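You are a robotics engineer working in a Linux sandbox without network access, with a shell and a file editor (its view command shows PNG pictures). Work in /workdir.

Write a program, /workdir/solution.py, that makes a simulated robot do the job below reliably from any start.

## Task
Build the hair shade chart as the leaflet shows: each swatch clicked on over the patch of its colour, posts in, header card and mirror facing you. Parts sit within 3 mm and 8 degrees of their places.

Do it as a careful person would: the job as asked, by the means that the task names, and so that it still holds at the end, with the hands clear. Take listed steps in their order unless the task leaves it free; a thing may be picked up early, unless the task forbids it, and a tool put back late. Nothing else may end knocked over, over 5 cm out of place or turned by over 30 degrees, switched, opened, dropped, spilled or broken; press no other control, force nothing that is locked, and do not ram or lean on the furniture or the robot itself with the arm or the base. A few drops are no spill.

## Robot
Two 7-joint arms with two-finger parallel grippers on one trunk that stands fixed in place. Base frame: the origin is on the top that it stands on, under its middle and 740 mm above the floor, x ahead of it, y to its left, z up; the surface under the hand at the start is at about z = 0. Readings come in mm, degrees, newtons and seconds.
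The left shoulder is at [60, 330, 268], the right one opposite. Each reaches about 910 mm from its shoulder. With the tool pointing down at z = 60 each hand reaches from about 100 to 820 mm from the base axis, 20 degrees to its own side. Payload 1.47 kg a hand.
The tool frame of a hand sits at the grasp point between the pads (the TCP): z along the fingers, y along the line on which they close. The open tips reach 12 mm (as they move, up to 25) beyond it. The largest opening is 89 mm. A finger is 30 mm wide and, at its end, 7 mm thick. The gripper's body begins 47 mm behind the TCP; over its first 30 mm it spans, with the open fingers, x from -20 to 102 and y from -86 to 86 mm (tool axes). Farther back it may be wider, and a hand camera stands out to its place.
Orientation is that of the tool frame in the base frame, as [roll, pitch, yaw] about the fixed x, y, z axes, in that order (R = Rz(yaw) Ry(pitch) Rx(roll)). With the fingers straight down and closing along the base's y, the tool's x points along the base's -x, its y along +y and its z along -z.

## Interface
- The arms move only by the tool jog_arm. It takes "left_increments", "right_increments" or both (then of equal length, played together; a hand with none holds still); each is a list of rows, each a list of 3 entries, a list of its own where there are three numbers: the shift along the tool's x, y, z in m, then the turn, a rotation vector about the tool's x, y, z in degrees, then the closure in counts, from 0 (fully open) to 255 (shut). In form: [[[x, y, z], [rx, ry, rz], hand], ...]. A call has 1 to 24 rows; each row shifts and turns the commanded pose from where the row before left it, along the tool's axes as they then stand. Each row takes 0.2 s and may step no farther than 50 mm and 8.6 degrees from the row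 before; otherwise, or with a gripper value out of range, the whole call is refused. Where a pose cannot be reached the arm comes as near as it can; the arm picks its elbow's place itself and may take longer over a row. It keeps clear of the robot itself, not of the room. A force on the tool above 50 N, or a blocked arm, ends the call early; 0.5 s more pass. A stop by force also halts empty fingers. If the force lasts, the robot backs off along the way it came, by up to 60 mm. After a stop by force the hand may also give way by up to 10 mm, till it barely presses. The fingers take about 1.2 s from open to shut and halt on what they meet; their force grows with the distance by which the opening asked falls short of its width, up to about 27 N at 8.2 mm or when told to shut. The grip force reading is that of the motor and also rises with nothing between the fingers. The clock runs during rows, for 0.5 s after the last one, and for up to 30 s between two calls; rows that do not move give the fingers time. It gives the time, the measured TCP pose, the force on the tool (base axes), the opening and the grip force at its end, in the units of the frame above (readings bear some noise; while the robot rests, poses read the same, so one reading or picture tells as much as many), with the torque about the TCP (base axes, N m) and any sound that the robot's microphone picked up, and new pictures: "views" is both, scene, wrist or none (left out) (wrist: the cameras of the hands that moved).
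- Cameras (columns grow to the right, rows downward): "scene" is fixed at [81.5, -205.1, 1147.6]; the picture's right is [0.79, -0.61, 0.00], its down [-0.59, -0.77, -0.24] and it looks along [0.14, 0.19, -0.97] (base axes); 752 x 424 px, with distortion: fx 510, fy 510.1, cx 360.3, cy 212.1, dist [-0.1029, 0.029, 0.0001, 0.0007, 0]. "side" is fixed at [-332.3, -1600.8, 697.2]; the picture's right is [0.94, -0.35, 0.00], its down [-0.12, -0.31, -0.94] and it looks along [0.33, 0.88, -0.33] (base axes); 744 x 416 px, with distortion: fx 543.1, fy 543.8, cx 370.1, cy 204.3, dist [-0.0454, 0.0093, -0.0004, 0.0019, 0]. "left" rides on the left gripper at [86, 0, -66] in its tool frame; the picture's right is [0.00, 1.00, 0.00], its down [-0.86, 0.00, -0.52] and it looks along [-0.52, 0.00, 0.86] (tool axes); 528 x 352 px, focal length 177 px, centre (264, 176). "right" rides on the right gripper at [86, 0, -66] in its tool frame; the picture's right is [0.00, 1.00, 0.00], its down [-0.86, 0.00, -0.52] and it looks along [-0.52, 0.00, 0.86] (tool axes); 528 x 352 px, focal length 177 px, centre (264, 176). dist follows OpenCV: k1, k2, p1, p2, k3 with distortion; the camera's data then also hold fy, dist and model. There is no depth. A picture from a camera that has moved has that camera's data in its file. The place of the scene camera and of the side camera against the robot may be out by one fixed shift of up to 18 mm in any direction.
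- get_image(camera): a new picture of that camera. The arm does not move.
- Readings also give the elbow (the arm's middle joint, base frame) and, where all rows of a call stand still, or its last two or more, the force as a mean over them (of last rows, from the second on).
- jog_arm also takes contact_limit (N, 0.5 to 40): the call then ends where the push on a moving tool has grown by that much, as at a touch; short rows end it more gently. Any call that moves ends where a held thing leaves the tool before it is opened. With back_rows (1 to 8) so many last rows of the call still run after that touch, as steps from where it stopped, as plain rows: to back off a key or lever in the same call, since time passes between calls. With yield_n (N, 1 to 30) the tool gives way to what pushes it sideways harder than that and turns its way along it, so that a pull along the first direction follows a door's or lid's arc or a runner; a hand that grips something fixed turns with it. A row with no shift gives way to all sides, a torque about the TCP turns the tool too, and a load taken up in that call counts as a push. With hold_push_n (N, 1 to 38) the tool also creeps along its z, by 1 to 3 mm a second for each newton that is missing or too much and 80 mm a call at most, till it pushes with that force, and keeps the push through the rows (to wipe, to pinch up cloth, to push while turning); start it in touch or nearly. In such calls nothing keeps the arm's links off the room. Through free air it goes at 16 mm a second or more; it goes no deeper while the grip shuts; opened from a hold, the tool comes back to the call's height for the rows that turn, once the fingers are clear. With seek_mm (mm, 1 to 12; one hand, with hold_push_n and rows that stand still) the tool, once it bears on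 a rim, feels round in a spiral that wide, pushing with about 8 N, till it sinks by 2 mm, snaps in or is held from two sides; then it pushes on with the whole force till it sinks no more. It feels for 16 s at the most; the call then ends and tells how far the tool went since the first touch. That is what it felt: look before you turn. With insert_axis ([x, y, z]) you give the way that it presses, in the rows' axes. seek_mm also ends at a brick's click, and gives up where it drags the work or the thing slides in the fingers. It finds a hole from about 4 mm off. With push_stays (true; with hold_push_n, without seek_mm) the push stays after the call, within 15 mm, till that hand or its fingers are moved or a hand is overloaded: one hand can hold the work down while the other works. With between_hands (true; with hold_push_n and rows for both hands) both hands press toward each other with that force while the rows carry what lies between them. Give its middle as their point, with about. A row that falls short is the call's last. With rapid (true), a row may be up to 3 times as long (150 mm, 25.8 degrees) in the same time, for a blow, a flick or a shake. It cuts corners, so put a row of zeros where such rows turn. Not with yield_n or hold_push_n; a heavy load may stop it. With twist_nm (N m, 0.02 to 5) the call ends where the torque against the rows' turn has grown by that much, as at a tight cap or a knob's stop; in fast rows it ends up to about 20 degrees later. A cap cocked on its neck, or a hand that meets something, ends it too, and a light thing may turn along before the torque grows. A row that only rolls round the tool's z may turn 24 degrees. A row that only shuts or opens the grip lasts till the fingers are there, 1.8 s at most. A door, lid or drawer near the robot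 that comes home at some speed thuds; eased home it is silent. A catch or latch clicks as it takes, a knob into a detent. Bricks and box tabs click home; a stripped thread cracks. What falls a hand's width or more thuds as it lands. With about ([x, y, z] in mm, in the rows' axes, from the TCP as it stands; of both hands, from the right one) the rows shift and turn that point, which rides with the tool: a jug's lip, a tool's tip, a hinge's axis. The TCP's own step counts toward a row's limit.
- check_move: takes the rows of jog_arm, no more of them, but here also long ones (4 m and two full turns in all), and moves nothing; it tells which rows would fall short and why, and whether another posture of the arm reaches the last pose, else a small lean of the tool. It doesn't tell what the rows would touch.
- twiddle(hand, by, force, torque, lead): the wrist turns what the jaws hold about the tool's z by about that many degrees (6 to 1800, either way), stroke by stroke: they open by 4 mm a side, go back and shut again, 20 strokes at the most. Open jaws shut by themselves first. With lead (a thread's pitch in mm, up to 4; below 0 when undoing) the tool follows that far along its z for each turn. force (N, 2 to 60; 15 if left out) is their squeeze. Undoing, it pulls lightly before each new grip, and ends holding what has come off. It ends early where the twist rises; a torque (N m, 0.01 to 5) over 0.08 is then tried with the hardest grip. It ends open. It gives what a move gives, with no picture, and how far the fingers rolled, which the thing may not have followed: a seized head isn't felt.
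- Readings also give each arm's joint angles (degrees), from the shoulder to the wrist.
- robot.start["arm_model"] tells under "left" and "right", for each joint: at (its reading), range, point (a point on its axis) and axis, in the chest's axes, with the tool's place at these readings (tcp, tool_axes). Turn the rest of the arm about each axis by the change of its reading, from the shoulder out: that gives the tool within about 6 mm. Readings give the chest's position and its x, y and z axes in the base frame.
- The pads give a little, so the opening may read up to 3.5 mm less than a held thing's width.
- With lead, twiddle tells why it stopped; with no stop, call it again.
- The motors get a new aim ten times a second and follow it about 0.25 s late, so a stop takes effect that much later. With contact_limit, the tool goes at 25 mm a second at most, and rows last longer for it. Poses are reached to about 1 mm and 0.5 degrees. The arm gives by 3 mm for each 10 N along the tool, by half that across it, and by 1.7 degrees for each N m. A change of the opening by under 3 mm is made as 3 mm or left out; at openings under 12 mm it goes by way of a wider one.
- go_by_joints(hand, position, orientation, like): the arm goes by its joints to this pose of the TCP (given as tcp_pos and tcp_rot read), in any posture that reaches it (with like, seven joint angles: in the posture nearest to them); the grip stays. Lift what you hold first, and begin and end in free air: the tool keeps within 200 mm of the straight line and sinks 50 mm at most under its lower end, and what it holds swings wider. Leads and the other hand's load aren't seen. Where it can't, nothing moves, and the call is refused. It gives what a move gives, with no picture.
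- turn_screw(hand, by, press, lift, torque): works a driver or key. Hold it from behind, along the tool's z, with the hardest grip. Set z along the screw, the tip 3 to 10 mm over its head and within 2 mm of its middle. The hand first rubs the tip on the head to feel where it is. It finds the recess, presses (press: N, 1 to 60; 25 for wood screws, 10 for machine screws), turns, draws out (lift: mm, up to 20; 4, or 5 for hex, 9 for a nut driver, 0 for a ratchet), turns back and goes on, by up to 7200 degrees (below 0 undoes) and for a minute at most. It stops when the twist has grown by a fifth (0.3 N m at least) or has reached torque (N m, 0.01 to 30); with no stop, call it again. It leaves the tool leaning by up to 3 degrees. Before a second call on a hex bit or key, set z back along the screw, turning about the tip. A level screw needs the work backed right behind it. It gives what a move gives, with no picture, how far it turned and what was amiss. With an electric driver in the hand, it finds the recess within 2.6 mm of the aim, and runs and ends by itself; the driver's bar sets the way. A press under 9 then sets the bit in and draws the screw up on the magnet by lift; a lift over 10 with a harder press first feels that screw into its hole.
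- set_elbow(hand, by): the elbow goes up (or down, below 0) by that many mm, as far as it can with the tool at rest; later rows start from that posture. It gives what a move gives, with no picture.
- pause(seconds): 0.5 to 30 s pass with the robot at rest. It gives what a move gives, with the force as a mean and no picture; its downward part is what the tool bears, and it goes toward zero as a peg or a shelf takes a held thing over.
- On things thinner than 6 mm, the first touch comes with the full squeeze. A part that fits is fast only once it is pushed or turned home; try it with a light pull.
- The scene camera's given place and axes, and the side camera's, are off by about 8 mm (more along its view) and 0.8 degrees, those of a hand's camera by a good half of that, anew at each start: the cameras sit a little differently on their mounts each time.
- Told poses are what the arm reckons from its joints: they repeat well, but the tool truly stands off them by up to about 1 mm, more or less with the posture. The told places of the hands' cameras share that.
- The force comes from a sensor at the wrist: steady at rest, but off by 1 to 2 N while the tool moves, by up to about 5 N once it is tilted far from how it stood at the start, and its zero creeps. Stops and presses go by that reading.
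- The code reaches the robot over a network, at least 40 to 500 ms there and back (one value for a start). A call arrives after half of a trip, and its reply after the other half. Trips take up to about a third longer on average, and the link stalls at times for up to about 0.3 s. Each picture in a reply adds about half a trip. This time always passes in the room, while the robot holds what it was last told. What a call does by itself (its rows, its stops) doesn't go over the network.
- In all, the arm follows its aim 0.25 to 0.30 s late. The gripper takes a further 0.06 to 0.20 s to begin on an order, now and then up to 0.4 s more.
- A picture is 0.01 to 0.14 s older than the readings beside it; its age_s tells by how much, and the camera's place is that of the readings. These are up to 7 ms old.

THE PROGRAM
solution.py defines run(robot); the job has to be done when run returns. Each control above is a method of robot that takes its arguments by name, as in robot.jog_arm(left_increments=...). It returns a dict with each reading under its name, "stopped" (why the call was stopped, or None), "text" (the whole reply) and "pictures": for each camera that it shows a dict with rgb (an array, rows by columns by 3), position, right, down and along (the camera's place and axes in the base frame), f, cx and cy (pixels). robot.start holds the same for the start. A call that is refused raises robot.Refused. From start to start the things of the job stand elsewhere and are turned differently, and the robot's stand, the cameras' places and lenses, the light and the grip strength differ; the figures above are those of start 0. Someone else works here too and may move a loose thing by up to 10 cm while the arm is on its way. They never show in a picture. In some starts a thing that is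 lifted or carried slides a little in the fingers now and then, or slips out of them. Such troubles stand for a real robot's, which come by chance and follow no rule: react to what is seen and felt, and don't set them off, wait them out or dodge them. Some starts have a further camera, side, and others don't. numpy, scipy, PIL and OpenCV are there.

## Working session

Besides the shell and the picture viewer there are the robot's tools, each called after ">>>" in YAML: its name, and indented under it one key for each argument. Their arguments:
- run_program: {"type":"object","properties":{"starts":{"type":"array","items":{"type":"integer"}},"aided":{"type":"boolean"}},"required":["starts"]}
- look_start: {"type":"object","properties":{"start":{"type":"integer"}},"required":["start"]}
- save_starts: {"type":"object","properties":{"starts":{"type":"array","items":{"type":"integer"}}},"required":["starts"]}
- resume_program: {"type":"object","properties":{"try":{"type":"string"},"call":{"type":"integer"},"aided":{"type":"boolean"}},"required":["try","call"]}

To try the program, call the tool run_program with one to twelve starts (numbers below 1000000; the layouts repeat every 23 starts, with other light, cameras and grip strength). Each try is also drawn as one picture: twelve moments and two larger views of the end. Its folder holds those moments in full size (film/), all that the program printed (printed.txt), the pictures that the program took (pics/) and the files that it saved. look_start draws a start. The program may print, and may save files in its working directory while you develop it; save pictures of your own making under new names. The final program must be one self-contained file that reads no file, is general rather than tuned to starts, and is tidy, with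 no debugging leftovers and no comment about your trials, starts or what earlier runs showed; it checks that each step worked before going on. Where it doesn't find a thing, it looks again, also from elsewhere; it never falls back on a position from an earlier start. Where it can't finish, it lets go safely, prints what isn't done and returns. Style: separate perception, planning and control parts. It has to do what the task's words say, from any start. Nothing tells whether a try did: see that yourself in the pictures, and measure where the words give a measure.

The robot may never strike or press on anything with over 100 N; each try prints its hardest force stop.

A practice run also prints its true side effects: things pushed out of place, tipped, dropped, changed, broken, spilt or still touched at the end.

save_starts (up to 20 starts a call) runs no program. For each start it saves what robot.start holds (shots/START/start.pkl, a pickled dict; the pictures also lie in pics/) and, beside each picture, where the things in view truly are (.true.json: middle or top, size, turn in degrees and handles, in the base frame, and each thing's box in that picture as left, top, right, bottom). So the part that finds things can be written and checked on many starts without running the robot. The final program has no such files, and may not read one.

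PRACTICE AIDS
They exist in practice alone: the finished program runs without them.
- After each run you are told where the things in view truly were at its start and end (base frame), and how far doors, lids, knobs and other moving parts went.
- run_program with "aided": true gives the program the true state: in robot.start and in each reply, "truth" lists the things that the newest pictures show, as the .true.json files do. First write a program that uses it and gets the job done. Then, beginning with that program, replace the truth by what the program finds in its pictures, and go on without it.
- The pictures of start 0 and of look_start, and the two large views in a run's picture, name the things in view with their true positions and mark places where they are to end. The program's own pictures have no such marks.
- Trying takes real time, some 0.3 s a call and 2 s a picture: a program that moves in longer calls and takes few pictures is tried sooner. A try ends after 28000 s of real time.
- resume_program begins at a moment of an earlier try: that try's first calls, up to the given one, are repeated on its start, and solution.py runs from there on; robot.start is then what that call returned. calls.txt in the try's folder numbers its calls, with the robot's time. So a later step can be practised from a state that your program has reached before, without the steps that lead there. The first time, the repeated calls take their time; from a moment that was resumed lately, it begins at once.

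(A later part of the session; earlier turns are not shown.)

```bash
cd /workdir && cat src/a_head.py src/b_shapes.py src/c_picture.py
```

```text
"""Assemble the hair shade chart with a two-armed robot.

The order is the leaflet's: back row of swatches, front row, the two posts, the
header card, the mirror.  The file has five parts: geometry, shapes, perception,
planning and control, with the job itself at the end.

Lengths are in mm and angles in degrees.  A pose is a 4 x 4 matrix.  The frames
of the board and of its parts have x to the right, y to the back and z up, with
the origin on the underside.
"""
from collections import Counter
from contextlib import suppress
from dataclasses import dataclass

import cv2
import numpy as np
from scipy.optimize import linear_sum_assignment
from scipy.sparse.csgraph import dijkstra
from scipy.spatial import ConvexHull
from scipy.spatial.distance import cdist
from scipy.spatial.transform import Rotation

# =============================================================================
# Geometry
# =============================================================================


def shift(x=0.0, y=0.0, z=0.0):
    pose = np.eye(4)
    pose[:3, 3] = x, y, z
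    return pose


def twist(step):
    """The pose for a shift (first three) and a rotation vector (last three)."""
    pose = shift(*step[:3])
    pose[:3, :3] = cv2.Rodrigues(np.radians(np.array(step[3:], float)))[0]
    return pose


def untwist(pose):
    return np.r_[pose[:3, 3], Rotation.from_matrix(pose[:3, :3]).as_rotvec(degrees=True)]


def turn(x=0.0, y=0.0, z=0.0):
    return twist([0, 0, 0, x, y, z])


def flat(x, y, yaw):
    return twist([x, y, 0, 0, 0, yaw])


def inverse(pose):
    back = np.eye(4)
    back[:3, :3] = pose[:3, :3].T
    back[:3, 3] = -pose[:3, :3].T @ pose[:3, 3]
    return back


def carry(pose, points):
    return np.asarray(points, float) @ pose[:3, :3].T + pose[:3, 3]


def heading(pose):
    return np.degrees(np.arctan2(pose[1, 0], pose[0, 0]))


def apart(first, second):
    """Distance and angle between two poses."""
    step = untwist(inverse(first) @ second)
    return np.linalg.norm(step[:3]), np.linalg.norm(step[3:])


def unit(vectors):
    return vectors / (np.linalg.norm(vectors, axis=-1, keepdims=True) + 1e-12)


def grid(*axes):
    """All combinations of the axes' values, one in each row."""
    return np.stack(np.meshgrid(*axes, indexing='ij'), -1).reshape(-1, len(axes)).astype(float)


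def circle(radius, count):
    angles = np.linspace(0, 2 * np.pi, count, endpoint=False)
    return radius * np.c_[np.cos(angles), np.sin(angles)]


def block(xs, ys, zs):
    """Corners of a box; a single number stands for a size about zero."""
    return grid(*[(-side / 2, side / 2) if np.isscalar(side) else side for side in (xs, ys, zs)])


class Piece:
    """A convex body.

    Its edges show in a picture as 'outline' (against the background only), as
    'creases' (wherever they face the camera), as 'top' (those of the upper
    face only) or not at all (None).
    """

    def __init__(self, corners, shows='outline'):
        self.corners, self.shows = np.asarray(corners, float), shows
        self.low, self.high = self.corners.min(0), self.corners.max(0)
        hull = ConvexHull(self.corners)
        self.planes = hull.equations[np.unique(hull.equations.round(5) + 0.0, axis=0, return_index=True)[1]]
        self.edges = []
        for face, neighbours in enumerate(hull.neighbors):
            for opposite, other in enumerate(neighbours):
                normals = hull.equations[[face, other], :3]
                if face < other and normals[0] @ normals[1] < 0.9999:
                    self.edges.append((self.corners[np.delete(hull.simplices[face], opposite)], normals))

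    def entry(self, origin, rays):
        """How far along each ray it enters the piece; infinite for a miss."""
        slope = rays @ self.planes[:, :3].T
        reach = -(self.planes[:, :3] @ origin + self.planes[:, 3]) / np.where(slope == 0, 1e-12, slope)
        enters = np.where(slope < 0, reach, 0).max(-1)
        leaves = np.where(slope >= 0, reach, np.inf).min(-1)
        return np.where(enters < leaves, enters, np.inf)

    def gap(self, points):
        """The distance of points from the piece: exact for a box, else a lower bound."""
        by_faces = (points @ self.planes[:, :3].T + self.planes[:, 3]).max(-1)
        by_box = np.linalg.norm(points - points.clip(self.low, self.high), axis=-1)
        return np.where(by_faces > 0, np.maximum(by_faces, by_box), by_faces)


class Solid:
    """A rigid shape made of convex pieces, with sample points along its edges."""

    def __init__(self, *pieces, spacing=2.0):
        self.pieces = pieces
        self.corners = np.concatenate([piece.corners for piece in pieces])
        self.low, self.high = self.corners.min(0), self.corners.max(0)
        self.middle = (self.low + self.high) / 2
        self.radius = np.linalg.norm(self.corners - self.middle, axis=1).max()
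        samples = []
        for piece in pieces:
            for (start, end), normals in piece.edges if piece.shows else ():
                length = np.linalg.norm(end - start)
                if length < 2 or (piece.shows == 'top' and normals[:, 2].max() < 0.99):
                    continue
                count = max(1, int(length / spacing) - 1)
                for share in np.arange(1, count + 1) / (count + 1):
                    samples.append(np.r_[start + share * (end - start), (end - start) / length,
                                         normals.ravel(), piece.shows == 'outline'])
        self.samples = np.array(samples).reshape(-1, 13)

    def entry(self, origin, rays):
        return np.min([piece.entry(origin, rays) for piece in self.pieces], 0)

    def gap(self, points):
        return np.min([piece.gap(points) for piece in self.pieces], 0)

    def seen_edges(self, eye):
        """Points and directions of the edges that show from a place in the solid's frame."""
        points, along = self.samples[:, :3], self.samples[:, 3:6]
        first, second, outline = self.samples[:, 6:9], self.samples[:, 9:12], self.samples[:, 12] > 0
        sight = unit(eye - points)
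        front = np.stack([(first * sight).sum(1), (second * sight).sum(1)])
        shown = (front.max(0) > 0.05) & (~outline | (front.min(0) < 0))
        points, along, outline = points[shown], along[shown], outline[shown]
        beside = points + np.where(outline, 1.0, 0.2)[:, None] * unit(first + second)[shown]
        depth = self.entry(eye, beside - eye)
        free = np.where(outline, np.isinf(depth), depth > 0.995)
        return points[free], along[free]


# =============================================================================
# Shapes
# =============================================================================

BOARD_TOP = 18.0
SOCKET_FLOOR = 6.0
PEG_HEIGHT = 8.0
PEGS = [(x, y) for y in (38, -54) for x in (-100, -46, 8, 62)]  # back row first, left to right
PATCHES = [(x, y - 30) for x, y in PEGS]
POST_SOCKETS = [(-112, 100), (112, 100)]
MIRROR_SOCKET = (113.3, -27)
POST_HEIGHT = 104.0
GROOVE_FLOOR = 35.5
DISC = shift(0, 9.7, 67) @ turn(x=-28)  # the mirror's disc in the mirror's frame


def mark(centre, width, depth, level):
    """A rectangle drawn on a level face."""
    return Piece(block(width, depth, (level - 1, level + 0.05)) + [*centre, 0], 'top')


def hair():
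    sections = ((-13, 8, 4), (-30, 11.5, 6), (-43, 10, 5), (-58, 5.5, 3))
    return Piece([(x * wide, y, 8 + z * high) for y, wide, high in sections for x, z in circle(1, 8)], None)


def disc():
    return Piece(carry(DISC, [(x, y, z) for y in (-3, 3) for x, z in circle(29, 36)]))


SWATCH = Solid(Piece(block(26, 26, (0, 18)), 'creases'), mark((0, 0), 21.6, 21.6, 18),
               Piece(block(26, (-62, -13), (0, 3)), 'top'), hair())
FOOT = Piece(block(29.6, 29.6, (0, 12)), 'creases')
POST = Solid(FOOT, Piece(block(20, (-8, -3), (10, POST_HEIGHT))),
             Piece(block(20, (3, 8), (10, POST_HEIGHT))), Piece(block(6, 7, (10, POST_HEIGHT)), None))
MIRROR = Solid(FOOT, Piece(block(14, 9, (10, 45))), disc())
CARD = Solid(Piece(block(216, 5, (0, 85)), 'creases'), spacing=4)
RACK = Solid(Piece(block(232, 28, (0, 16))), Piece(block(276, 24, (0, 2))), spacing=4)
LEAFLET = Solid(Piece([(x, y, z) for x in (-210, 210) for y, z in ((0, 5.5), (150, 265), (3, 0), (153, 262))]),
                Piece([(x, y, z) for x in (-210, 210) for y, z in ((10, 0), (150, 250), (193, 0))], None), spacing=8)
BOARD = Solid(Piece(block(276, 250, (0, BOARD_TOP)), 'top'), Piece(block(320, 24, (0, 3)), None),
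              *[mark(patch, 42, 22, BOARD_TOP) for patch in PATCHES],
              *[mark(socket, 33, 33, BOARD_TOP) for socket in POST_SOCKETS + [MIRROR_SOCKET]],
              *[Piece(block(8, 14, (BOARD_TOP, BOARD_TOP + PEG_HEIGHT)) + [*peg, 0], None) for peg in PEGS],
              spacing=4)
PART_COUNTS = {SWATCH: len(PEGS), POST: len(POST_SOCKETS), MIRROR: 1}

# The right arm stretched upright, from its foot: link, two ends and radius of each capsule.
ARM_CAPSULES = (
    (0, (0, 0, 0), (0, 0, 0), 64), (0, (-70, 0, 20), (-70, 0, 20), 25), (0, (0, 0, 50), (0, 0, 210), 50),
    (1, (0, -5, 268), (0, -5, 268), 52),
    (2, (0, 72, 268), (0, 60, 340), 50), (2, (0, 35, 380), (0, 0, 430), 50),
    (3, (15, 0, 470), (52, 30, 561), 52),
    (4, (52, -15, 561), (52, -60, 561), 55), (4, (0, -55, 630), (-25, 0, 700), 46),
    (5, (-25, 0, 750), (-25, -50, 850), 42), (5, (-25, -50, 903), (-25, -50, 903), 42),
    (6, (-25, 10, 903), (-105, 0, 900), 45), (6, (-101, 0, 945), (-101, 0, 980), 42))
MAST_CAPSULES = (((0, 0, 15), (0, 0, 15), 48), ((-65, 0, 75), (25, 0, 75), 33), ((-10, 0, 120), (-280, 0, 900), 28))


def beads(start, end, radius):
    """Spheres (x, y, z, radius) that fill a capsule."""
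    count = int(np.ceil(np.linalg.norm(np.subtract(end, start)) / max(radius, 6))) + 1
    return np.c_[np.linspace(start, end, count), np.full(count, radius)]


def finger_tip(opening):
    """How far the fingers reach beyond the TCP."""
    return np.interp(opening, (0, 16, 26, 37, 54, 72, 89), (24.5, 25.5, 25.4, 24.7, 22.5, 18.4, 12.7))


def hand_spheres(opening):
    """Spheres (x, y, z, radius) that fill the hand, in the tool frame."""
    tip, half, knuckle = finger_tip(opening), opening / 2, 52 + 0.26 * opening
    side = [beads((-15, y, tip - 1), (15, y, tip - 1), 1) for y in (half + 1, half + 6)]
    side += [beads((x, half + 3.5, tip - 6), (x, half + 3.5, tip - 14), 3.5) for x in (-12.5, 0, 12.5)]
    side += [beads((x, half + 5.5, tip - 22), (x, half + 5.5, tip - 44), 5.5) for x in (-10.5, 10.5)]
    side += [beads((0, half + 14, tip - 46), (0, knuckle, tip - 77), 12),
             beads((0, knuckle - 6, tip - 90), (0, 40, -100), 12),
             np.array([(0, 30, -69, 24), (0, 22, -105, 32)])]
    side = np.concatenate(side)
    middle = [(0, 0, -69, 24), (0, 0, -140, 44), (-42, 0, -99, 26), (93, 0, -78, 26), (72, 0, -100, 16), (50, 0, -118, 16)]
    return np.concatenate([side, side * [1, -1, 1, 1], middle])


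def hand_pieces(opening):
    """Corners of the convex pieces of the hand that its own camera sees, in the tool frame."""
    tip, half, knuckle = finger_tip(opening), opening / 2, 52 + 0.26 * opening
    side = [block(32, (half, half + 7), (tip - 17, tip)), block(32, (half, half + 12), (tip - 50, tip - 17)),
            np.r_[block(28, (half + 2, half + 24), (tip - 50, tip - 38)), block(28, (14, knuckle + 14), (-70, -58))]]
    return side + [corners * [1, -1, 1] for corners in side] + [block(50, 112, (-80, -45))]


# =============================================================================
# Perception
# =============================================================================

LOOK_AXES = np.array([(1 / 3, 1, 0), (1 / 3, -1, -1), (1 / 3, 0, 1)], np.float32)


def look_of(rgb):
    """Lightness and two tints (red and blue against green), all as logarithms."""
    return np.log(np.asarray(rgb, np.float32) + 8) @ LOOK_AXES


def blur(image, width):
    """A wide Gaussian blur, done on a smaller copy."""
    small = cv2.resize(image, None, fx=0.25, fy=0.25, interpolation=cv2.INTER_AREA)
    return cv2.resize(cv2.GaussianBlur(small, (0, 0), width / 4), image.shape[1::-1])


def grow(mask, pixels):
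    """A mask made wider, or narrower for a negative number."""
    kernel = cv2.getStructuringElement(cv2.MORPH_ELLIPSE, (2 * abs(pixels) + 1,) * 2)
    return (cv2.dilate if pixels > 0 else cv2.erode)(mask.astype(np.uint8), kernel) > 0


def blocked(eye, rays, spheres):
    """Which of the unit rays from an eye meet one of the spheres."""
    offsets = spheres[:, :3] - eye
    tangents = np.sqrt(np.maximum((offsets ** 2).sum(1) - spheres[:, 3] ** 2, 0))
    return (rays @ offsets.T > tangents).any(-1)


class Picture:
    """A picture with its camera, and with the parts of the robot that were in its way."""

    def __init__(self, shot, side, spheres, hand, error):
        self.side, self.spheres, self.hand = side, spheres, hand
        self.lens = np.array([(shot['f'], 0, shot['cx'] - 0.5), (0, shot.get('fy', shot['f']), shot['cy'] - 0.5),
                              (0, 0, 1)])
        self.rgb = np.asarray(shot['rgb'], np.float32)
        if 'dist' in shot:
            self.rgb = cv2.undistort(self.rgb, self.lens, np.array(shot['dist'], float))
        self.size = np.array(self.rgb.shape[1::-1])
        self.look = look_of(cv2.GaussianBlur(self.rgb, (0, 0), 0.7))
        self.told = shift(*shot['position'])
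        self.told[:3, :3] = Rotation.from_matrix(np.c_[shot['right'], shot['down'], shot['along']]).as_matrix()
        self.mount(error)

    def mount(self, error):
        """Correct the told place of the camera, and mask the robot."""
        self.pose = self.told @ error
        coarse = blocked(self.eye, unit(self.rays(4)), self.spheres).astype(np.uint8)
        self.hidden = grow(cv2.resize(coarse, tuple(self.size)), 4) | grow(self.cover(self.hand), 2)
        self.foreign = self.tell_table()

    @property
    def eye(self):
        return self.pose[:3, 3]

    def rays(self, stride):
        """The lines of sight of every so many pixels, in the base frame."""
        columns, rows = [np.arange((stride - 1) / 2, size, stride) for size in self.size]
        pixels = np.dstack([*np.meshgrid(columns, rows), np.ones((len(rows), len(columns)))])
        return pixels @ (self.pose[:3, :3] @ np.linalg.inv(self.lens)).T

    def ground(self, stride):
        """Where those lines meet the table's plane."""
        rays = self.rays(stride)
        return self.eye[:2] - self.eye[2] * rays[..., :2] / np.minimum(rays[..., 2:], -1e-3)

    def pixels(self, seen):
        """Pixels of points that are given in the camera's frame."""
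        return seen @ self.lens[:2].T / np.maximum(seen[..., 2:], 1.0)

    def project(self, points):
        return self.pixels(carry(inverse(self.pose), points))

    def sample(self, image, pixels, outside=0.0, method=cv2.INTER_LINEAR):
        """Values of an image at an array (rows, columns, 2) of pixels."""
        return cv2.remap(image, pixels.astype(np.float32), None, method, borderValue=[outside] * 3)

    def shows(self, pixels, cover=False):
        """Which pixels lie inside the picture, hidden neither by the robot nor by a mask."""
        inside = ((pixels > 3) & (pixels < self.size - 4)).all(-1)
        column, row = np.moveaxis(pixels.clip(0, self.size - 1).round().astype(int), -1, 0)
        return inside & ~(self.hidden | cover)[row, column]

    def cover(self, pieces):
        """The mask of convex pieces that are given by their corners."""
        mask = np.zeros(self.rgb.shape[:2], np.uint8)
        for corners in pieces:
            seen = carry(inverse(self.pose), corners)
            front, behind = seen[seen[:, 2] > 10], seen[seen[:, 2] <= 10]
            if len(front):
                cuts = [near + (front - near) * (10 - near[2]) / (front[:, 2:] - near[2]) for near in behind]
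                outline = cv2.convexHull((self.pixels(np.concatenate([front, *cuts])) * 8).astype(np.int32))
                cv2.fillConvexPoly(mask, outline, 1, shift=3)
        return mask > 0

    def silhouette(self, solid, pose):
        return self.cover([carry(pose, piece.corners) for piece in solid.pieces])

    def tell_table(self):
        """Give each pixel a number from 0 (bare table) to 1 (something else).

        The table is the least red of the large surfaces.  Its look is followed
        through shade and glare from the pixels around.
        """
        smooth = cv2.GaussianBlur(self.look, (0, 0), 2)
        lit = ~self.hidden & grow(smooth[..., 0] > np.median(smooth[..., 0][~self.hidden]) - 0.9, -3)
        bare = grow(lit & (smooth[..., 1] < np.percentile(smooth[..., 1][lit], 3) + 0.04), -1)
        self.table = np.median(smooth[bare if bare.any() else lit], 0)
        for _ in range(3):
            weight = bare.astype(np.float32)
            off = self.look - (blur(self.look * weight[..., None], 16) + 0.05 * self.table) / (blur(weight, 16)[..., None] + 0.05)
            off[..., 0] /= np.where(off[..., 0] > 0, 0.25, 0.6)
            off[..., 1] /= np.where(off[..., 1] > 0, 0.045, 0.09)
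            off[..., 2] /= 0.08
            distance = np.linalg.norm(off, axis=-1)
            bare = grow(cv2.GaussianBlur(distance, (0, 0), 1.5) < 1.0, -1) & ~self.hidden
        return (distance - 1.1).clip(0, 1)

    def table_points(self):
        """Places on the largest stretches of bare table."""
        bare = grow((self.foreign < 0.2) & ~self.hidden, -4)
        count, labels, stats, _ = cv2.connectedComponentsWithStats(bare.astype(np.uint8))
        areas = stats[:, cv2.CC_STAT_AREA] * (np.arange(count) > 0)
        ground = self.ground(1)[(areas > max(1500, 0.2 * areas.max()))[labels]]
        return ground[np.linalg.norm(ground - self.eye[:2], axis=1) < 1.6 * self.eye[2]]
```

```bash
cd /workdir && cat src/c_search.py src/d_world.py
```

```text
# ---- fitting a solid's edges ------------------------------------------------

def find_edges(picture, seen, along, reach):
    """For edge points in a camera's frame: their normals, how far along these an edge lies, and its strength."""
    pixels = picture.pixels(seen)
    tangents = unit(picture.pixels(seen + 0.5 * along) - pixels)
    normals = tangents[:, ::-1] * [-1, 1]
    steps = np.arange(-reach - 1, reach + 1.01, 0.25)
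    across = pixels[:, None] + steps[:, None] * normals[:, None]
    profiles = sum(picture.sample(picture.rgb, across + aside * tangents[:, None], method=cv2.INTER_CUBIC)
                   for aside in (-0.8, 0, 0.8)) / 3
    slopes, steps = np.linalg.norm(profiles[:, 6:] - profiles[:, :-6], axis=2), steps[4:-4]
    before, middle, after = slopes[:, :-2], slopes[:, 1:-1], slopes[:, 2:]
    peaks = np.where((middle > before) & (middle >= after), middle, 0)
    best = np.arange(len(seen)), (np.sqrt(peaks) * np.exp(-0.7 * (steps / reach) ** 2)).argmax(1)
    between = (before - after)[best] / np.minimum((before - 2 * middle + after)[best], -1e-6)
    return normals, steps[best[1]] + between.clip(-1, 1) / 8, peaks[best]


def edge_errors(solid, picture, cover, placing, numbers, free, reach):
    """For the edges that show: how they move with the free numbers, how far off they are, and how strong."""
    pose = placing(numbers, picture)
    points, along = solid.seen_edges(inverse(pose)[:3, 3])
    shown = picture.shows(picture.pixels(carry(pose, points)), cover)
    if not shown.any():
        return np.zeros((0, len(free))), [], []
    points, seen = points[shown], carry(pose, points[shown])
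    normals, miss, strength = find_edges(picture, seen, along[shown] @ pose[:3, :3].T, reach)
    nudged = [carry(placing(numbers + 0.01 * nudge, picture), points) for nudge in np.eye(len(numbers))[free]]
    return ((picture.pixels(np.array(nudged)) - picture.pixels(seen)) * normals).sum(-1).T / 0.01, miss, strength


def fit_edges(solid, pictures, placing, spread, reaches, others=(), restarts=0):
    """Fit some numbers so that a solid's edges lie on those in the pictures.

    placing(numbers, picture) is the solid's pose in the picture's camera frame,
    spread tells how far each number may be from zero, and reaches how many pixels
    away edges are sought in each round.  Edges under the other things are left
    out.  Gives the numbers and the share of the edges that were met.
    """
    spread, chance = np.asarray(spread, float), np.random.default_rng(0)
    free = np.flatnonzero(spread)
    stiffness = spread[free] ** -2.0
    covers = [grow(picture.cover([carry(thing.pose, piece.corners) for thing in others for piece in thing.solid.pieces]), 3)
              for picture in pictures]

    def settle(numbers):
        for reach in reaches:
            errors = [edge_errors(solid, picture, cover, placing, numbers, free, reach) for picture, cover in zip(pictures, covers)]
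            if sum(len(miss) for _, miss, _ in errors) < 12:
                return numbers, 0.0
            effect, miss, strength = map(np.concatenate, zip(*errors))
            step, clear = np.zeros(len(free)), strength > 9
            for _ in range(6):
                weights = clear / (1 + ((miss - effect @ step) / max(0.4, reach / 4)) ** 2)
                step = np.linalg.solve(effect.T @ (effect * weights[:, None]) + np.diag(stiffness),
                                       effect.T @ (weights * miss) - stiffness * numbers[free])
            numbers[free] += step
        return numbers, (clear & (np.abs(miss - effect @ step) < 0.8)).mean()

    best = settle(np.zeros(len(spread)))
    for _ in range(restarts):
        if best[1] < 0.88:
            best = max(best, settle(chance.normal(best[0] * chance.uniform(0.5, 1), spread)), key=lambda fit: fit[1])
    return best


SLIDING = (8, 8, 0, 0, 0, 8)  # how a thing on a level face may be off: x, y, z and turns about them
ROUGH, FINE = (5, 4, 3, 2, 1.5, 1.5), (2.5, 2, 1.5, 1.5)


def refine(solid, pose, pictures, spread=SLIDING, reaches=ROUGH, frame=None, others=(), restarts=0):
    """A better pose, moved within a frame (else about the solid's middle), and the share of edges met."""
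    frame = shift(*carry(pose, solid.middle)) if frame is None else frame
    within = inverse(frame) @ pose
    numbers, met = fit_edges(solid, pictures, lambda numbers, picture: inverse(picture.pose) @ frame @ twist(numbers) @ within,
                             spread, reaches, others, restarts)
    return frame @ twist(numbers) @ within, met


# ---- searching the table ----------------------------------------------------

class Area:
    """The table, or the part of it around a place, with what the pictures say about the space above it.

    Lines of sight that meet a known thing or miss the table say nothing.
    """

    def __init__(self, world, pictures, known, cell, around=None):
        low, high = (world.outline.min(0), world.outline.max(0)) if around is None else (around[:2] - 220, around[:2] + 220)
        self.cell, self.layers = cell, {}
        self.places = np.dstack(np.meshgrid(*[np.arange(start, end, cell) for start, end in zip(low, high)]))
        self.views = []
        for picture in pictures:
            ground = picture.ground(4)
            useful = (world.inside(ground) > 8) & (np.linalg.norm(ground - picture.eye[:2], axis=-1) < 2 * picture.eye[2])
            useful = cv2.resize(useful.astype(np.uint8), tuple(picture.size)) > 0
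            covered = picture.cover([carry(thing.pose, piece.corners) for thing in known for piece in thing.solid.pieces])
            foreign = cv2.GaussianBlur(picture.foreign, (0, 0), 0.8)
            useful &= ~picture.hidden & ~(grow(covered, 2) & (foreign > 0.1))
            self.views.append((picture, np.dstack([foreign, useful]).astype(np.float32)))

    def layer(self, height):
        """At a height: how foreign the pictures look on average, and in the picture where they look least so."""
        if height not in self.layers:
            points = np.dstack([self.places, np.full(self.places.shape[:2], height)])
            total, count, least = np.zeros((3, *points.shape[:2]), np.float32)
            least += 2
            for picture, image in self.views:
                foreign, useful = np.moveaxis(picture.sample(image, picture.project(points)), -1, 0)
                useful = useful > 0.9
                total, count = total + foreign * useful, count + useful
                least = np.where(useful, np.minimum(least, foreign), least)
            self.layers[height] = (total + 0.03) / (count + 0.1), np.where(count > 0, least, 0.3)
        return self.layers[height]

    def search(self, solid, heights, yaws, count, rest=np.eye(4)):
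        """The likeliest poses of a solid that rests on the table: filled inside, bare around."""
        half = int((solid.radius + 6 * self.cell) / self.cell)
        patch = grid(*[np.arange(-half, half + 1) * self.cell] * 2)[:, ::-1]
        rest = shift(*-carry(rest, solid.middle)[:2]) @ rest
        scores = np.zeros((len(yaws), *self.places.shape[:2]), np.float32)
        for height in heights:
            mean, least = self.layer(height)
            gaps = solid.gap(carry(inverse(rest), np.c_[patch, np.full(len(patch), height)]))
            gaps = gaps.reshape(2 * half + 1, -1).astype(np.float32) / self.cell
            for score, yaw in zip(scores, yaws):
                turned = cv2.warpAffine(gaps, cv2.getRotationMatrix2D((half, half), -yaw, 1), gaps.shape, borderValue=99)
                inside, around = (turned < 0.2).astype(np.float32), ((turned > 1) & (turned < 4)).astype(np.float32)
                score += cv2.filter2D(mean, -1, inside / inside.sum(), borderType=cv2.BORDER_CONSTANT) / len(heights)
                score -= cv2.filter2D(least, -1, around / around.sum(), borderType=cv2.BORDER_REPLICATE) / len(heights)
        found = []
        for _ in range(count):
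            turn_index, row, column = np.unravel_index(scores.argmax(), scores.shape)
            found.append((scores[turn_index, row, column], flat(*self.places[row, column], yaws[turn_index]) @ rest))
            scores[:, np.linalg.norm(self.places - self.places[row, column], axis=-1) < max(22, solid.radius / 2)] = -1
        return found


@dataclass(eq=False)
class Thing:
    name: str
    solid: Solid
    pose: np.ndarray
    colour: np.ndarray = None
    fitted: bool = False  # whether it sits in its place on the board
    clicked: bool = False  # whether it was heard to snap on

    @property
    def corners(self):
        return carry(self.pose, self.solid.corners)

    def hides(self, eye, points):
        """Which points lie behind the thing."""
        return self.solid.entry(carry(inverse(self.pose), eye), (points - eye) @ self.pose[:3, :3]) < 0.95


class World:
    """What is known of the table and of the things on it."""

    TALLEST = 290.0  # nothing on the table reaches higher

    def __init__(self):
        self.things, self.board = [], None
        self.floor = self.TALLEST  # the arms keep above this until the things are found
        self.outline = np.zeros((0, 2))
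        self.table_sides = self.walls = None

    def besides(self, *things):
        return [thing for thing in self.things if thing not in things]

    def hides(self, eye, points):
        """Which points lie behind a large thing."""
        large = [thing for thing in self.things if thing.solid.high[2] > 40 and thing.solid.radius > 70]
        return np.any([thing.hides(eye, points) for thing in large] + [np.zeros(len(points))], 0)

    def missed_in(self, pictures):
        """The loose parts in whose places a picture shows bare table."""
        def gone(part, picture):
            inner = grow(picture.silhouette(part.solid, part.pose), -1) & ~picture.hidden
            return inner.sum() > 60 and picture.foreign[inner].mean() < 0.3

        return [part for part in self.things
                if part.solid in PART_COUNTS and not part.fitted and any(gone(part, picture) for picture in pictures)]

    def widen(self, picture):
        """Add the bare table that a picture shows.  Walls may stand anywhere beyond it, except behind the robot."""
        points = np.r_[self.outline, picture.table_points(), block((-30, 150), 700, (0,))[:, :2]]
        self.outline = cv2.approxPolyDP(cv2.convexHull(points.astype(np.float32)), 4, True)[:, 0].astype(float)
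        self.table_sides = ConvexHull(self.outline).equations
        self.walls = ConvexHull(np.r_[self.outline, [(-450, -560), (-450, 560)]]).equations

    def inside(self, places):
        """How far places lie inside the table's edge."""
        return -(places[..., :2] @ self.table_sides[:, :2].T + self.table_sides[:, 2]).max(-1)

    def gap(self, points, ignore=(), table=True):
        """The free distance around points; far things are left out."""
        gaps = -(points[:, :2] @ self.walls[:, :2].T + self.walls[:, 2]).max(1)
        if table:
            gaps = np.minimum(gaps, points[:, 2] - self.floor)
        low = np.flatnonzero(points[:, 2] < self.TALLEST + 90)
        for thing in self.things:
            if thing not in ignore:
                local = carry(inverse(thing.pose), points[low])
                near = ((local > thing.solid.low - 90) & (local < thing.solid.high + 90)).all(1)
                if near.any():
                    gaps[low[near]] = np.minimum(gaps[low[near]], thing.solid.gap(local[near]))
        return gaps
```

```bash
cd /workdir && cat src/d_xfind.py
```

```text
# ---- finding the things ------------------------------------------------------

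# For each kind of part: its name, the heights at which it is sought, and the turns that leave its outline much the same.
KINDS = {SWATCH: ('swatch', (8,), (0, 180)), POST: ('post', (30, 60, 90), (0, 45, 90, 135)),
         MIRROR: ('mirror', (6, 55, 70, 85), (0, 180))}
LABEL_SPOTS = grid(np.linspace(-9, 9, 7), (-9, -6, 6, 9), [18])
HAIR_SPOTS = grid((-4, 0, 4), np.linspace(-44, -22, 6), [12])
PATCH_SPOTS = grid((-18, -15, 15, 18), np.linspace(-8, 8, 5), [BOARD_TOP])
PRINT_SPOTS = grid(np.linspace(-70, 70, 57), [-2.5], np.linspace(30, 76, 16))


def best_turn(solid, pose, pictures, turns, *settings, **options):
    """Refine a pose from several turns about the solid's middle; gives the best pose and its share of edges met."""
    middle = shift(*carry(pose, solid.middle))
    return max((refine(solid, middle @ turn(z=yaw) @ inverse(middle) @ pose, pictures, *settings, **options) for yaw in turns),
               key=lambda fit: fit[1])


def calibrate(board, pictures):
    """The mounting error of one hand's camera, the board's pose as it sees it, and the share of edges met."""
    numbers, met = fit_edges(BOARD, pictures, lambda numbers, picture:
                             inverse(picture.told @ twist(numbers[:6])) @ board @ flat(*numbers[6:]),
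                             (4, 4, 4, 0.5, 0.5, 0.5, 8, 8, 3), (8, 6, *ROUGH))
    return twist(numbers[:6]), board @ flat(*numbers[6:]), met


def find_board(world, pictures):
    """The board's rough pose; None if it does not show."""
    pose = Area(world, pictures, [], 8).search(BOARD, [10], range(0, 180, 5), 1)[0][1]
    own = max(([picture for picture in pictures if picture.side == side] for side in ('left', 'right')), key=len)
    poses = [refine(BOARD, pose @ turn(z=yaw), pictures, reaches=(8, 6, 4, 3))[0] for yaw in (0, 180)]
    _, pose, met = max((calibrate(pose, own) for pose in poses), key=lambda fit: fit[2])
    return pose if met > 0.7 else None


def find_large(world, pictures, solid, heights):
    """The pose of a large thing; None if it does not show."""
    pose = Area(world, pictures, world.things, 6).search(solid, heights, range(0, 360, 5), 1)[0][1]
    pose, met = best_turn(solid, pose, pictures, (0, 180), (20, 20, 0, 0, 0, 8), (10, 8, 6, *ROUGH), others=world.things)
    return pose if met > 0.5 else None


def find_card(rack, pictures):
    """The pose of the card that stands or leans in the rack; None if it does not show."""
    slot = rack @ shift(z=4)
    pose, met = max((refine(CARD, slot @ shift(y=aside) @ turn(x=lean), pictures, (4, 2, 0, 4, 0, 1), frame=slot)
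                     for aside, lean in grid((-2, 2), (-6, -3, 0, 3, 6))), key=lambda fit: fit[1])
    return max((pose, pose @ turn(z=180)), key=lambda pose: print_evidence(pose, pictures)) if met > 0.5 else None


def print_evidence(card, pictures):
    """Above zero if the face of the card that is at the front in a pose shows print, below if it is blank."""
    contrasts = []
    for picture in pictures:
        pixels = picture.project(carry(card, PRINT_SPOTS))
        shown = picture.shows(pixels)
        if shown.mean() > 0.7 and unit(carry(inverse(card), picture.eye) - CARD.middle)[1] < -0.4:
            contrasts.append(np.ptp(np.percentile(picture.sample(picture.look, pixels[shown][None])[0, :, 0], (10, 90))))
    return np.median(contrasts) - 0.3 if contrasts else 0.0


def find_parts(world, pictures, wanted, around=None):
    """Loose parts that are not yet known, at most so many of each solid, anywhere or around a place."""
    area, candidates, found = Area(world, pictures, world.things, 3, around), [], []
    for solid, count in wanted.items():
        name, heights, turns = KINDS[solid]
        for score, pose in area.search(solid, heights, range(0, 45 if solid is POST else 360, 15), count + 3):
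            pose, met = best_turn(solid, pose, pictures, turns, (6, 6, 0, 0, 0, 15), ROUGH[2:], others=world.things)
            if score > 0.55 and met > 0.6:
                candidates.append((score + 2 * met, Thing(name, solid, pose)))
    for _, part in sorted(candidates, key=lambda candidate: -candidate[0]):
        middle = carry(part.pose, part.solid.middle * [1, 1, 0.1])
        free = all(other.solid.gap(carry(inverse(other.pose), middle)) > 8 for other in found + world.things)
        if free and sum(other.solid is part.solid for other in found) < wanted[part.solid]:
            found.append(part)
    return found


def find_clutter(world, pictures):
    """Boxes, a little taller than a post, around whatever else stands on the table."""
    area = Area(world, pictures, world.things, 4)
    mean, least = area.layer(10)
    count, labels = cv2.connectedComponents(grow(grow((mean > 0.6) & (least > 0.4), -3), 3).astype(np.uint8))
    outlines = [cv2.convexHull(area.places[labels == label].astype(np.float32))[:, 0] for label in range(1, count)]
    return [Thing('clutter', Solid(Piece([(x, y, z) for x, y in outline for z in (0, POST_HEIGHT + 2)], None)), np.eye(4))
            for outline in outlines]


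def colour_at(points, pictures):
    """The usual look of a patch of points, against that of the table."""
    looks = []
    for picture in sorted(pictures, key=lambda picture: np.linalg.norm(picture.eye - points[0])):
        pixels = picture.project(points)
        if picture.shows(pixels).all():
            looks.append(np.median(picture.sample(picture.look, pixels[None])[0], 0) - picture.table)
    return np.median(looks[:7], 0) if looks else np.zeros(3)


def swatch_colour(pose, pictures):
    return (colour_at(carry(pose, LABEL_SPOTS), pictures) + colour_at(carry(pose, HAIR_SPOTS), pictures)) / 2


def pair_colours(first, second):
    """For each of the first colours, the number of its match among the second."""
    first, second = [(colours - np.mean(colours, 0)) / np.std(colours, 0) * [0.6, 1, 1] for colours in (first, second)]
    return linear_sum_assignment(cdist(first, second, 'sqeuclidean'))[1]


def identify(lost, found, pictures):
    """Pairs of a lost part and the pose of its match among some found ones."""
    costs = np.array([[1e6 * (part.solid is not other.solid) + np.linalg.norm(part.pose[:3, 3] - other.pose[:3, 3]) / 2000
                       + (np.linalg.norm((part.colour - swatch_colour(other.pose, pictures)) * [0.3, 1, 1]) if part.solid is SWATCH else 0)
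                       for other in found] for part in lost])
    return [(lost[row], found[column].pose) for row, column in zip(*linear_sum_assignment(costs)) if costs[row, column] < 1e6]


def register(world, picture, *held):
    """Correct the place of a picture's camera by the board in it; gives the correction."""
    board = world.board.pose
    seen, _ = refine(BOARD, board, [picture], (1.5, 1.5, 0.3, 0.1, 0.1, 0.3), ROUGH[2:], board, [*world.besides(world.board), *held])
    correction = board @ inverse(seen)
    picture.pose = correction @ picture.pose
    return correction


def fit_in_hand(solid, pose, tool, pictures):
    """The pose of a held part and the share of edges met.  Only two cameras can tell how it has slid."""
    pads = tool @ shift(z=15)
    if len(pictures) == 1:
        return refine(solid, pose, pictures, (1, 0.5, 0.1, 0.1, 0.1, 0.5), ROUGH[2:], pads)
    spread = (4, 1, 4, 5, 5, 4) if solid is MIRROR else (4, 0.5, 4, 0.5, 5, 1)  # a round rim can roll between the pads
    return refine(solid, pose, pictures, spread, ROUGH, pads, restarts=25)


def sits(world, part, pictures):
    """Whether registered pictures show a part where it was put.  One alone cannot tell its height."""
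    others = [thing for thing in world.besides(part, world.board) if any(thing.hides(picture.eye, part.corners).any() for picture in pictures)]
    spread = (2, 2, 2 if len(pictures) > 1 else 0.2, 1, 1, 2)
    pose, met = refine(part.solid, part.pose, pictures, spread, ROUGH[1:], part.pose, others)
    distance, angle = apart(pose, part.pose)
    return met > 0.4 and distance < 5 and angle < 8
```

```bash
cd /workdir && cat src/e_planning.py src/f_planner.py
```

```text
# =============================================================================
# Planning
# =============================================================================

CAMERA_MOUNT = shift(86, 0, -66) @ turn(y=-31.1) @ turn(z=90)  # the hand's camera in the tool frame
DOWN = turn(y=180)  # fingers down, closing along y
GAZE = turn(y=-18) @ DOWN @ turn(z=90)  # a camera that has what lies below it clear of the fingers
OPEN = 88.8
ELBOWS = (0, -35, 35, -70, 70)  # angles of the third joint that are tried
FOLDS = ((-45, 0, 125, 0, 100), (-15, 0, 105, 0, 90), (-40, 0, 90, 0, 100))  # joints 2 to 6 of an arm held high
MAST = np.concatenate([beads(*capsule) for capsule in MAST_CAPSULES])


@dataclass(eq=False)
class Viewpoint:
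    arm: 'Arm'
    posture: np.ndarray
    camera: np.ndarray


class Arm:
    """The joints and the body of one arm.  Postures are given as rows of seven angles."""

    def __init__(self, side, start):
        model = start['arm_model'][side]
        chest = shift(*start['chest position'])
        chest[:3, :3] = np.array(start['chest axes']).T
        self.side, self.rest, self.limits = side, np.array(model['at']), np.array(model['range'])
        self.points, self.axes = carry(chest, model['point']), unit(np.array(model['axis']) @ chest[:3, :3].T)
        self.tcp = shift(*model['tcp'])
        self.tcp[:3, :3] = Rotation.from_matrix(np.array(model['tool_axes']).T).as_matrix()
        self.tcp = chest @ self.tcp
        self.spins = np.zeros((7, 4, 4))
        for spin, point, axis in zip(self.spins, self.points, self.axes):
            spin[:3, :3] = np.cross(np.eye(3), axis)
            spin[:3, 3] = np.cross(point, axis)
        self.foot, self.sense = self.points[0] * [1, 1, 0], np.sign(self.axes[0, 2])
        upright = self.frames(np.zeros((1, 7)))[0]
        spheres, links = [], []
        for link, *capsule in ARM_CAPSULES:
            for *centre, radius in beads(*capsule):
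                spheres.append([*carry(inverse(upright[link]), self.foot + np.multiply(centre, [1, self.sense, 1])), radius])
                links.append(link)
        self.spheres, self.links = np.array(spheres), np.array(links)
        self.posture, self.opening, self.load = self.rest, OPEN, None  # kept up to date by the control

    def frames(self, postures):
        """How each link has moved from the posture of the arm's model."""
        angles = np.radians(postures - self.rest)[..., None, None]
        steps = np.eye(4) + np.sin(angles) * self.spins + (1 - np.cos(angles)) * (self.spins @ self.spins)
        frames = [np.broadcast_to(np.eye(4), steps[:, 0].shape)]
        for joint in range(7):
            frames.append(frames[-1] @ steps[:, joint])
        return np.stack(frames, 1)

    def tool(self, postures):
        return self.frames(postures)[:, -1] @ self.tcp

    def body(self, postures, opening, load=None):
        """Centres, radii and link numbers of the spheres of the arm, the hand and its load (link 8)."""
        hand = hand_spheres(opening)
        load = np.zeros((0, 4)) if load is None else load
        carried = np.r_[hand, load]
        centres = np.r_[self.spheres[:, :3], carry(self.tcp, carried[:, :3])]
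        links = np.r_[self.links, np.full(len(hand), 7), np.full(len(load), 8)]
        frames = self.frames(postures)
        moved = [centres[links == link] @ frames[:, min(link, 7), :3, :3].swapaxes(1, 2) + frames[:, min(link, 7), None, :3, 3]
                 for link in range(9)]
        return np.concatenate(moved, 1), np.r_[self.spheres[:, 3], carried[:, 3]], links

    def spheres_now(self, first, last):
        """The larger spheres (x, y, z, radius) of some links of the arm as it stands."""
        centres, radii, links = self.body(self.posture[None], self.opening, self.load)
        return np.c_[centres[0], radii][(links >= first) & (links <= last) & ((radii > 5) | (links == 8))]

    def seeds(self, poses, elbow):
        """Postures with the elbow up from which to search for these tool poses."""
        wrist = poses[:, :3, 3] - 250 * poses[:, :3, 2] - self.foot
        postures = np.tile([0.0, 0, 0, 110, 0, 70, 0], (len(poses), 1))
        postures[:, 0], postures[:, 2] = self.sense * np.degrees(np.arctan2(wrist[:, 1], wrist[:, 0])) - 0.7 * elbow, elbow
        across = np.einsum('nij,ni->nj', self.tool(postures)[:, :3, :3], poses[:, :3, 0])
        roll = np.sign(self.axes[6] @ self.tcp[:3, 2])
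        postures[:, 6] = roll * np.degrees(np.arctan2(across[:, 1], across[:, 0]))
        return postures

    def solve(self, poses, seeds):
        """Postures for tool poses with the third joint as in the seeds, and which of them are good."""
        postures, errors = np.array(seeds, float), np.full(len(poses), np.inf)
        for _ in range(30):
            busy = np.flatnonzero(errors > 0.1)
            if not len(busy):
                break
            frames = self.frames(postures[busy])
            tool, goal = frames[:, -1] @ self.tcp, poses[busy]
            axes = (frames[:, :7, :3, :3] @ self.axes[:, :, None])[..., 0]
            points = (frames[:, :7, :3, :3] @ self.points[:, :, None])[..., 0] + frames[:, :7, :3, 3]
            effect = np.concatenate([np.cross(axes, tool[:, None, :3, 3] - points), 250 * axes], -1)
            effect[:, 2] = 0
            miss = np.c_[goal[:, :3, 3] - tool[:, :3, 3], 125 * np.cross(tool[:, :3, :3], goal[:, :3, :3], axis=1).sum(2)]
            errors[busy] = np.linalg.norm((goal - tool)[:, :3] * [100, 100, 100, 1], axis=(1, 2))
            step = np.degrees(effect @ np.linalg.solve(effect.swapaxes(1, 2) @ effect + 100 * np.eye(6), miss[..., None]))[..., 0]
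            postures[busy] += step * 25 / np.maximum(np.abs(step).max(1, keepdims=True), 25)
        postures[:, 6] = (postures[:, 6] + 180) % 360 - 180
        return postures, (errors < 1) & (self.slack(postures) > 10)

    def slack(self, postures):
        """How many degrees the nearest joint limit is away."""
        return np.minimum(postures - self.limits[:, 0], self.limits[:, 1] - postures).min(-1)


def way_through(postures):
    return np.concatenate([np.linspace(*ends, 4) for ends in zip(postures, postures[1:])])


class Planner:
    """Finds postures and ways that keep the arms clear of the room and of each other."""

    MARGIN = 12.0  # what a hand or its load keeps free in passing

    def __init__(self, world, arms):
        self.world, self.arms, self.chance = world, arms, np.random.default_rng(0)
        self.trunk = np.concatenate([MAST] + [beads(arm.foot + [12, 0, low], arm.foot + [12, 0, high], radius)
                                              for arm in arms for low, high, radius in ((0, 70, 64), (110, 200, 53))])

    def other(self, arm):
        return self.arms[arm is self.arms[0]]

    def clearance(self, arm, postures, opening, load=None, touched=(), alone=False):
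        """The least free distance in each posture.

        The fingers and the load may come near the touched things, if any, and then
        near the table too.  When alone, the other arm counts as parked away.
        """
        centres, radii, links = arm.body(postures, opening, load)
        fine = (links == 8) | (radii < 6)
        radii = radii + np.where(links < 7, 10, np.where(fine, 0, 3))
        moving, inner, outer = links >= 3, links <= 2, links >= 5
        gaps = [self.world.gap(centres[:, chosen].reshape(-1, 3), ignore, not ignore).reshape(len(postures), -1) - radii[chosen]
                for chosen, ignore in ((fine, touched), (moving & ~fine, ()))]
        other = self.other(arm)
        fixed = np.r_[self.trunk, other.spheres_now(0, 1), other.spheres_now(2, 0 if alone else 8) + [0, 0, 0, 15]]
        to_fixed = (cdist(centres[:, moving].reshape(-1, 3), fixed[:, :3]) - fixed[:, 3]).min(1)
        gaps.append(to_fixed.reshape(len(postures), -1) - radii[moving] - np.where(links[moving] == 8, 0, 6))
        to_own = np.linalg.norm(centres[:, outer, None] - centres[:, None, inner], axis=-1) - radii[inner]
        gaps.append(to_own.min(2) - radii[outer] + 8)
        return np.concatenate(gaps, 1).min(1)

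    def free_postures(self, arm, poses):
        """For each pose of the open hand the plainest posture in free air, and which poses have one."""
        found, done = np.zeros((len(poses), 7)), np.zeros(len(poses), bool)
        near = np.linalg.norm(poses[:, :3, 3] - 150 * poses[:, :3, 2] - arm.points[1], axis=1) < 800
        for elbow in ELBOWS:
            left = np.flatnonzero(near & ~done)
            postures, good = arm.solve(poses[left], arm.seeds(poses[left], elbow))
            if good.any():
                good[good] = self.clearance(arm, postures[good], OPEN, alone=True) > self.MARGIN
            found[left[good]], done[left[good]] = postures[good], True
        return found, done

    @staticmethod
    def travel(first, second):
        return np.linalg.norm((first - second) * [1, 1, 0.7, 0.7, 0.4, 0.4, 0.3], axis=-1)

    def passable(self, arm, first, second):
        """Whether the straight way by the joints is clear; near its ends it need only get no tighter."""
        postures = np.linspace(first, second, int(self.travel(first, second)) + 3)
        clear = self.clearance(arm, postures, arm.opening, arm.load)
        gone = np.r_[0, np.linalg.norm(np.diff(arm.tool(postures)[:, :3, 3], axis=0), axis=1).cumsum()]
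        needed = np.minimum(self.MARGIN, np.minimum(clear[0] + 0.1 * gone, clear[-1] + 0.1 * (gone[-1] - gone)))
        return (clear > needed - 2).all()

    def route(self, arm, goal):
        """Postures that lead the arm to a goal, each within an easy step of the last; None if there are none."""
        if self.clearance(arm, goal[None], arm.opening, arm.load)[0] < -6:
            return None
        ends = np.array([arm.posture, goal])
        offsets = [(0, 0, rise) for rise in (50, 110, 200, 300)] + [(x, y, 60) for x, y in circle(60, 6)]
        beside, good = arm.solve(np.array([shift(*offset) @ tool for offset in offsets for tool in arm.tool(ends)]),
                                 np.tile(ends, (len(offsets), 1)))
        folded = [np.r_[turned, shape, ends[:, 6].mean()] for turned in np.linspace(*ends[:, 0], 3) for shape in FOLDS]
        stops = np.r_[beside[good], folded]
        scattered = self.chance.normal(stops[self.chance.integers(len(stops), size=80)], (30, 20, 25, 20, 20, 20, 20))
        way = self.shortest_way(arm, ends, stops) or self.shortest_way(arm, ends, np.r_[stops, scattered[arm.slack(scattered) > 12]])
        return way and [posture for step in zip(way, way[1:]) for posture in self.split(arm, *step)]

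    def shortest_way(self, arm, ends, stops):
        """A list of postures from one end to the other by way of some of the stops; None if none is found."""
        stops = np.r_[ends, stops[self.clearance(arm, stops, arm.opening, arm.load) > self.MARGIN]]
        costs, tried = self.travel(stops[:, None], stops) + 20, set()
        while len(tried) < 200:
            lengths, before = dijkstra(costs, indices=0, return_predecessors=True)
            if np.isinf(lengths[1]):
                break
            way = [1]
            while way[0]:
                way.insert(0, before[way[0]])
            for step in zip(way, way[1:]):
                if step not in tried:
                    tried.add(step)
                    if not self.passable(arm, *stops[list(step)]):
                        costs[step] = costs[step[::-1]] = np.inf
                        break
            else:
                return list(stops[way])
        return None

    def split(self, arm, first, second):
        """Halve a step until the tool stays near its straight line."""
        path = arm.tool(np.linspace(first, second, 9))[:, :3, 3]
        bulge = np.linalg.norm(path - np.linspace(path[0], path[-1], 9), axis=1).max()
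        if bulge < 130 and path[:, 2].min() > path[[0, -1], 2].min() - 30:
            return [second]
        middle = (first + second) / 2
        return self.split(arm, first, middle) + self.split(arm, middle, second)

    def room(self, arm, postures, others):
        """How far the spheres of the other arm, in each of its postures, stay from an arm in all of its own."""
        centres, radii, _ = arm.body(np.asarray(postures), OPEN, arm.load)
        other_centres, other_radii, links = self.other(arm).body(np.asarray(others), OPEN)
        big, other_big = radii > 6, (links >= 2) & (other_radii > 6)
        gaps = cdist(other_centres[:, other_big].reshape(-1, 3), centres[:, big].reshape(-1, 3)) - np.tile(radii[big], len(postures))
        return gaps.min(1).reshape(len(others), -1) - other_radii[other_big]

    def parkings(self, arm):
        """Postures in which an arm can wait, held high."""
        parkings = np.array([np.r_[turned, shape, 0] for turned in range(-150, 91, 20) for shape in FOLDS])
        return parkings[self.clearance(arm, parkings, OPEN, arm.load, alone=True) > self.MARGIN]

    def best_parkings(self, idle, postures):
        """Parkings that leave the other arm room in some postures and on its way through them, the best one first."""
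        arm, parkings = self.other(idle), self.parkings(idle)
        at_work = self.room(arm, postures, parkings).min(1).clip(max=60)
        on_way = self.room(arm, way_through([arm.posture, *postures]), parkings).clip(max=220)
        crowding = 30 * np.log(np.exp(-on_way / 30).mean(1))
        return parkings[np.argsort(0.2 * self.travel(parkings, idle.posture) + crowding - 5 * at_work)]

    def viewpoints(self, cameras, arms):
        """The postures that bring the camera of one of the arms to some of these poses."""
        options = []
        for arm in arms:
            postures, good = self.free_postures(arm, cameras @ inverse(CAMERA_MOUNT))
            options += [Viewpoint(arm, posture, camera) for posture, camera in zip(postures[good], cameras[good])]
        return options

    def high_viewpoints(self):
        """Views down on the table from above everything that stands on it."""
        places = grid(np.arange(-100, 800, 150), np.arange(-750, 751, 150))
        return self.viewpoints(np.array([flat(x, y, yaw) @ shift(z=420) @ GAZE for x, y in places[self.world.inside(places) > 60]
                                         for yaw in range(0, 360, 60)]), self.arms)

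    def viewpoints_on(self, points, arms, distances, slants):
        """Views from all round that show most of some points, a little above the picture's middle."""
        cameras = [shift(*points.mean(0)) @ turn(z=yaw) @ turn(y=-slant) @ shift(z=distance) @ GAZE
                   for yaw, distance, slant in grid(range(0, 360, 30), distances, slants)]
        return [view for view in self.viewpoints(np.array(cameras), arms) if self.in_sight(view, points).mean() > 0.7]

    def in_sight(self, view, points):
        """Which points a viewpoint will show, clear of the fingers, the robot's body and the large things."""
        seen = carry(inverse(view.camera), points)
        across, down = seen[:, :2].T / np.maximum(seen[:, 2], 1)
        centres, radii, links = view.arm.body(view.posture[None], OPEN)
        spheres = np.r_[np.c_[centres[0], radii][links < 7], self.other(view.arm).spheres_now(0, 1), MAST]
        eye = view.camera[:3, 3]
        framed = (np.abs(across) < 1.4) & (down > -0.92) & (down < 0.12)
        return framed & ~blocked(eye, unit(points - eye), spheres) & ~self.world.hides(eye, points)
```

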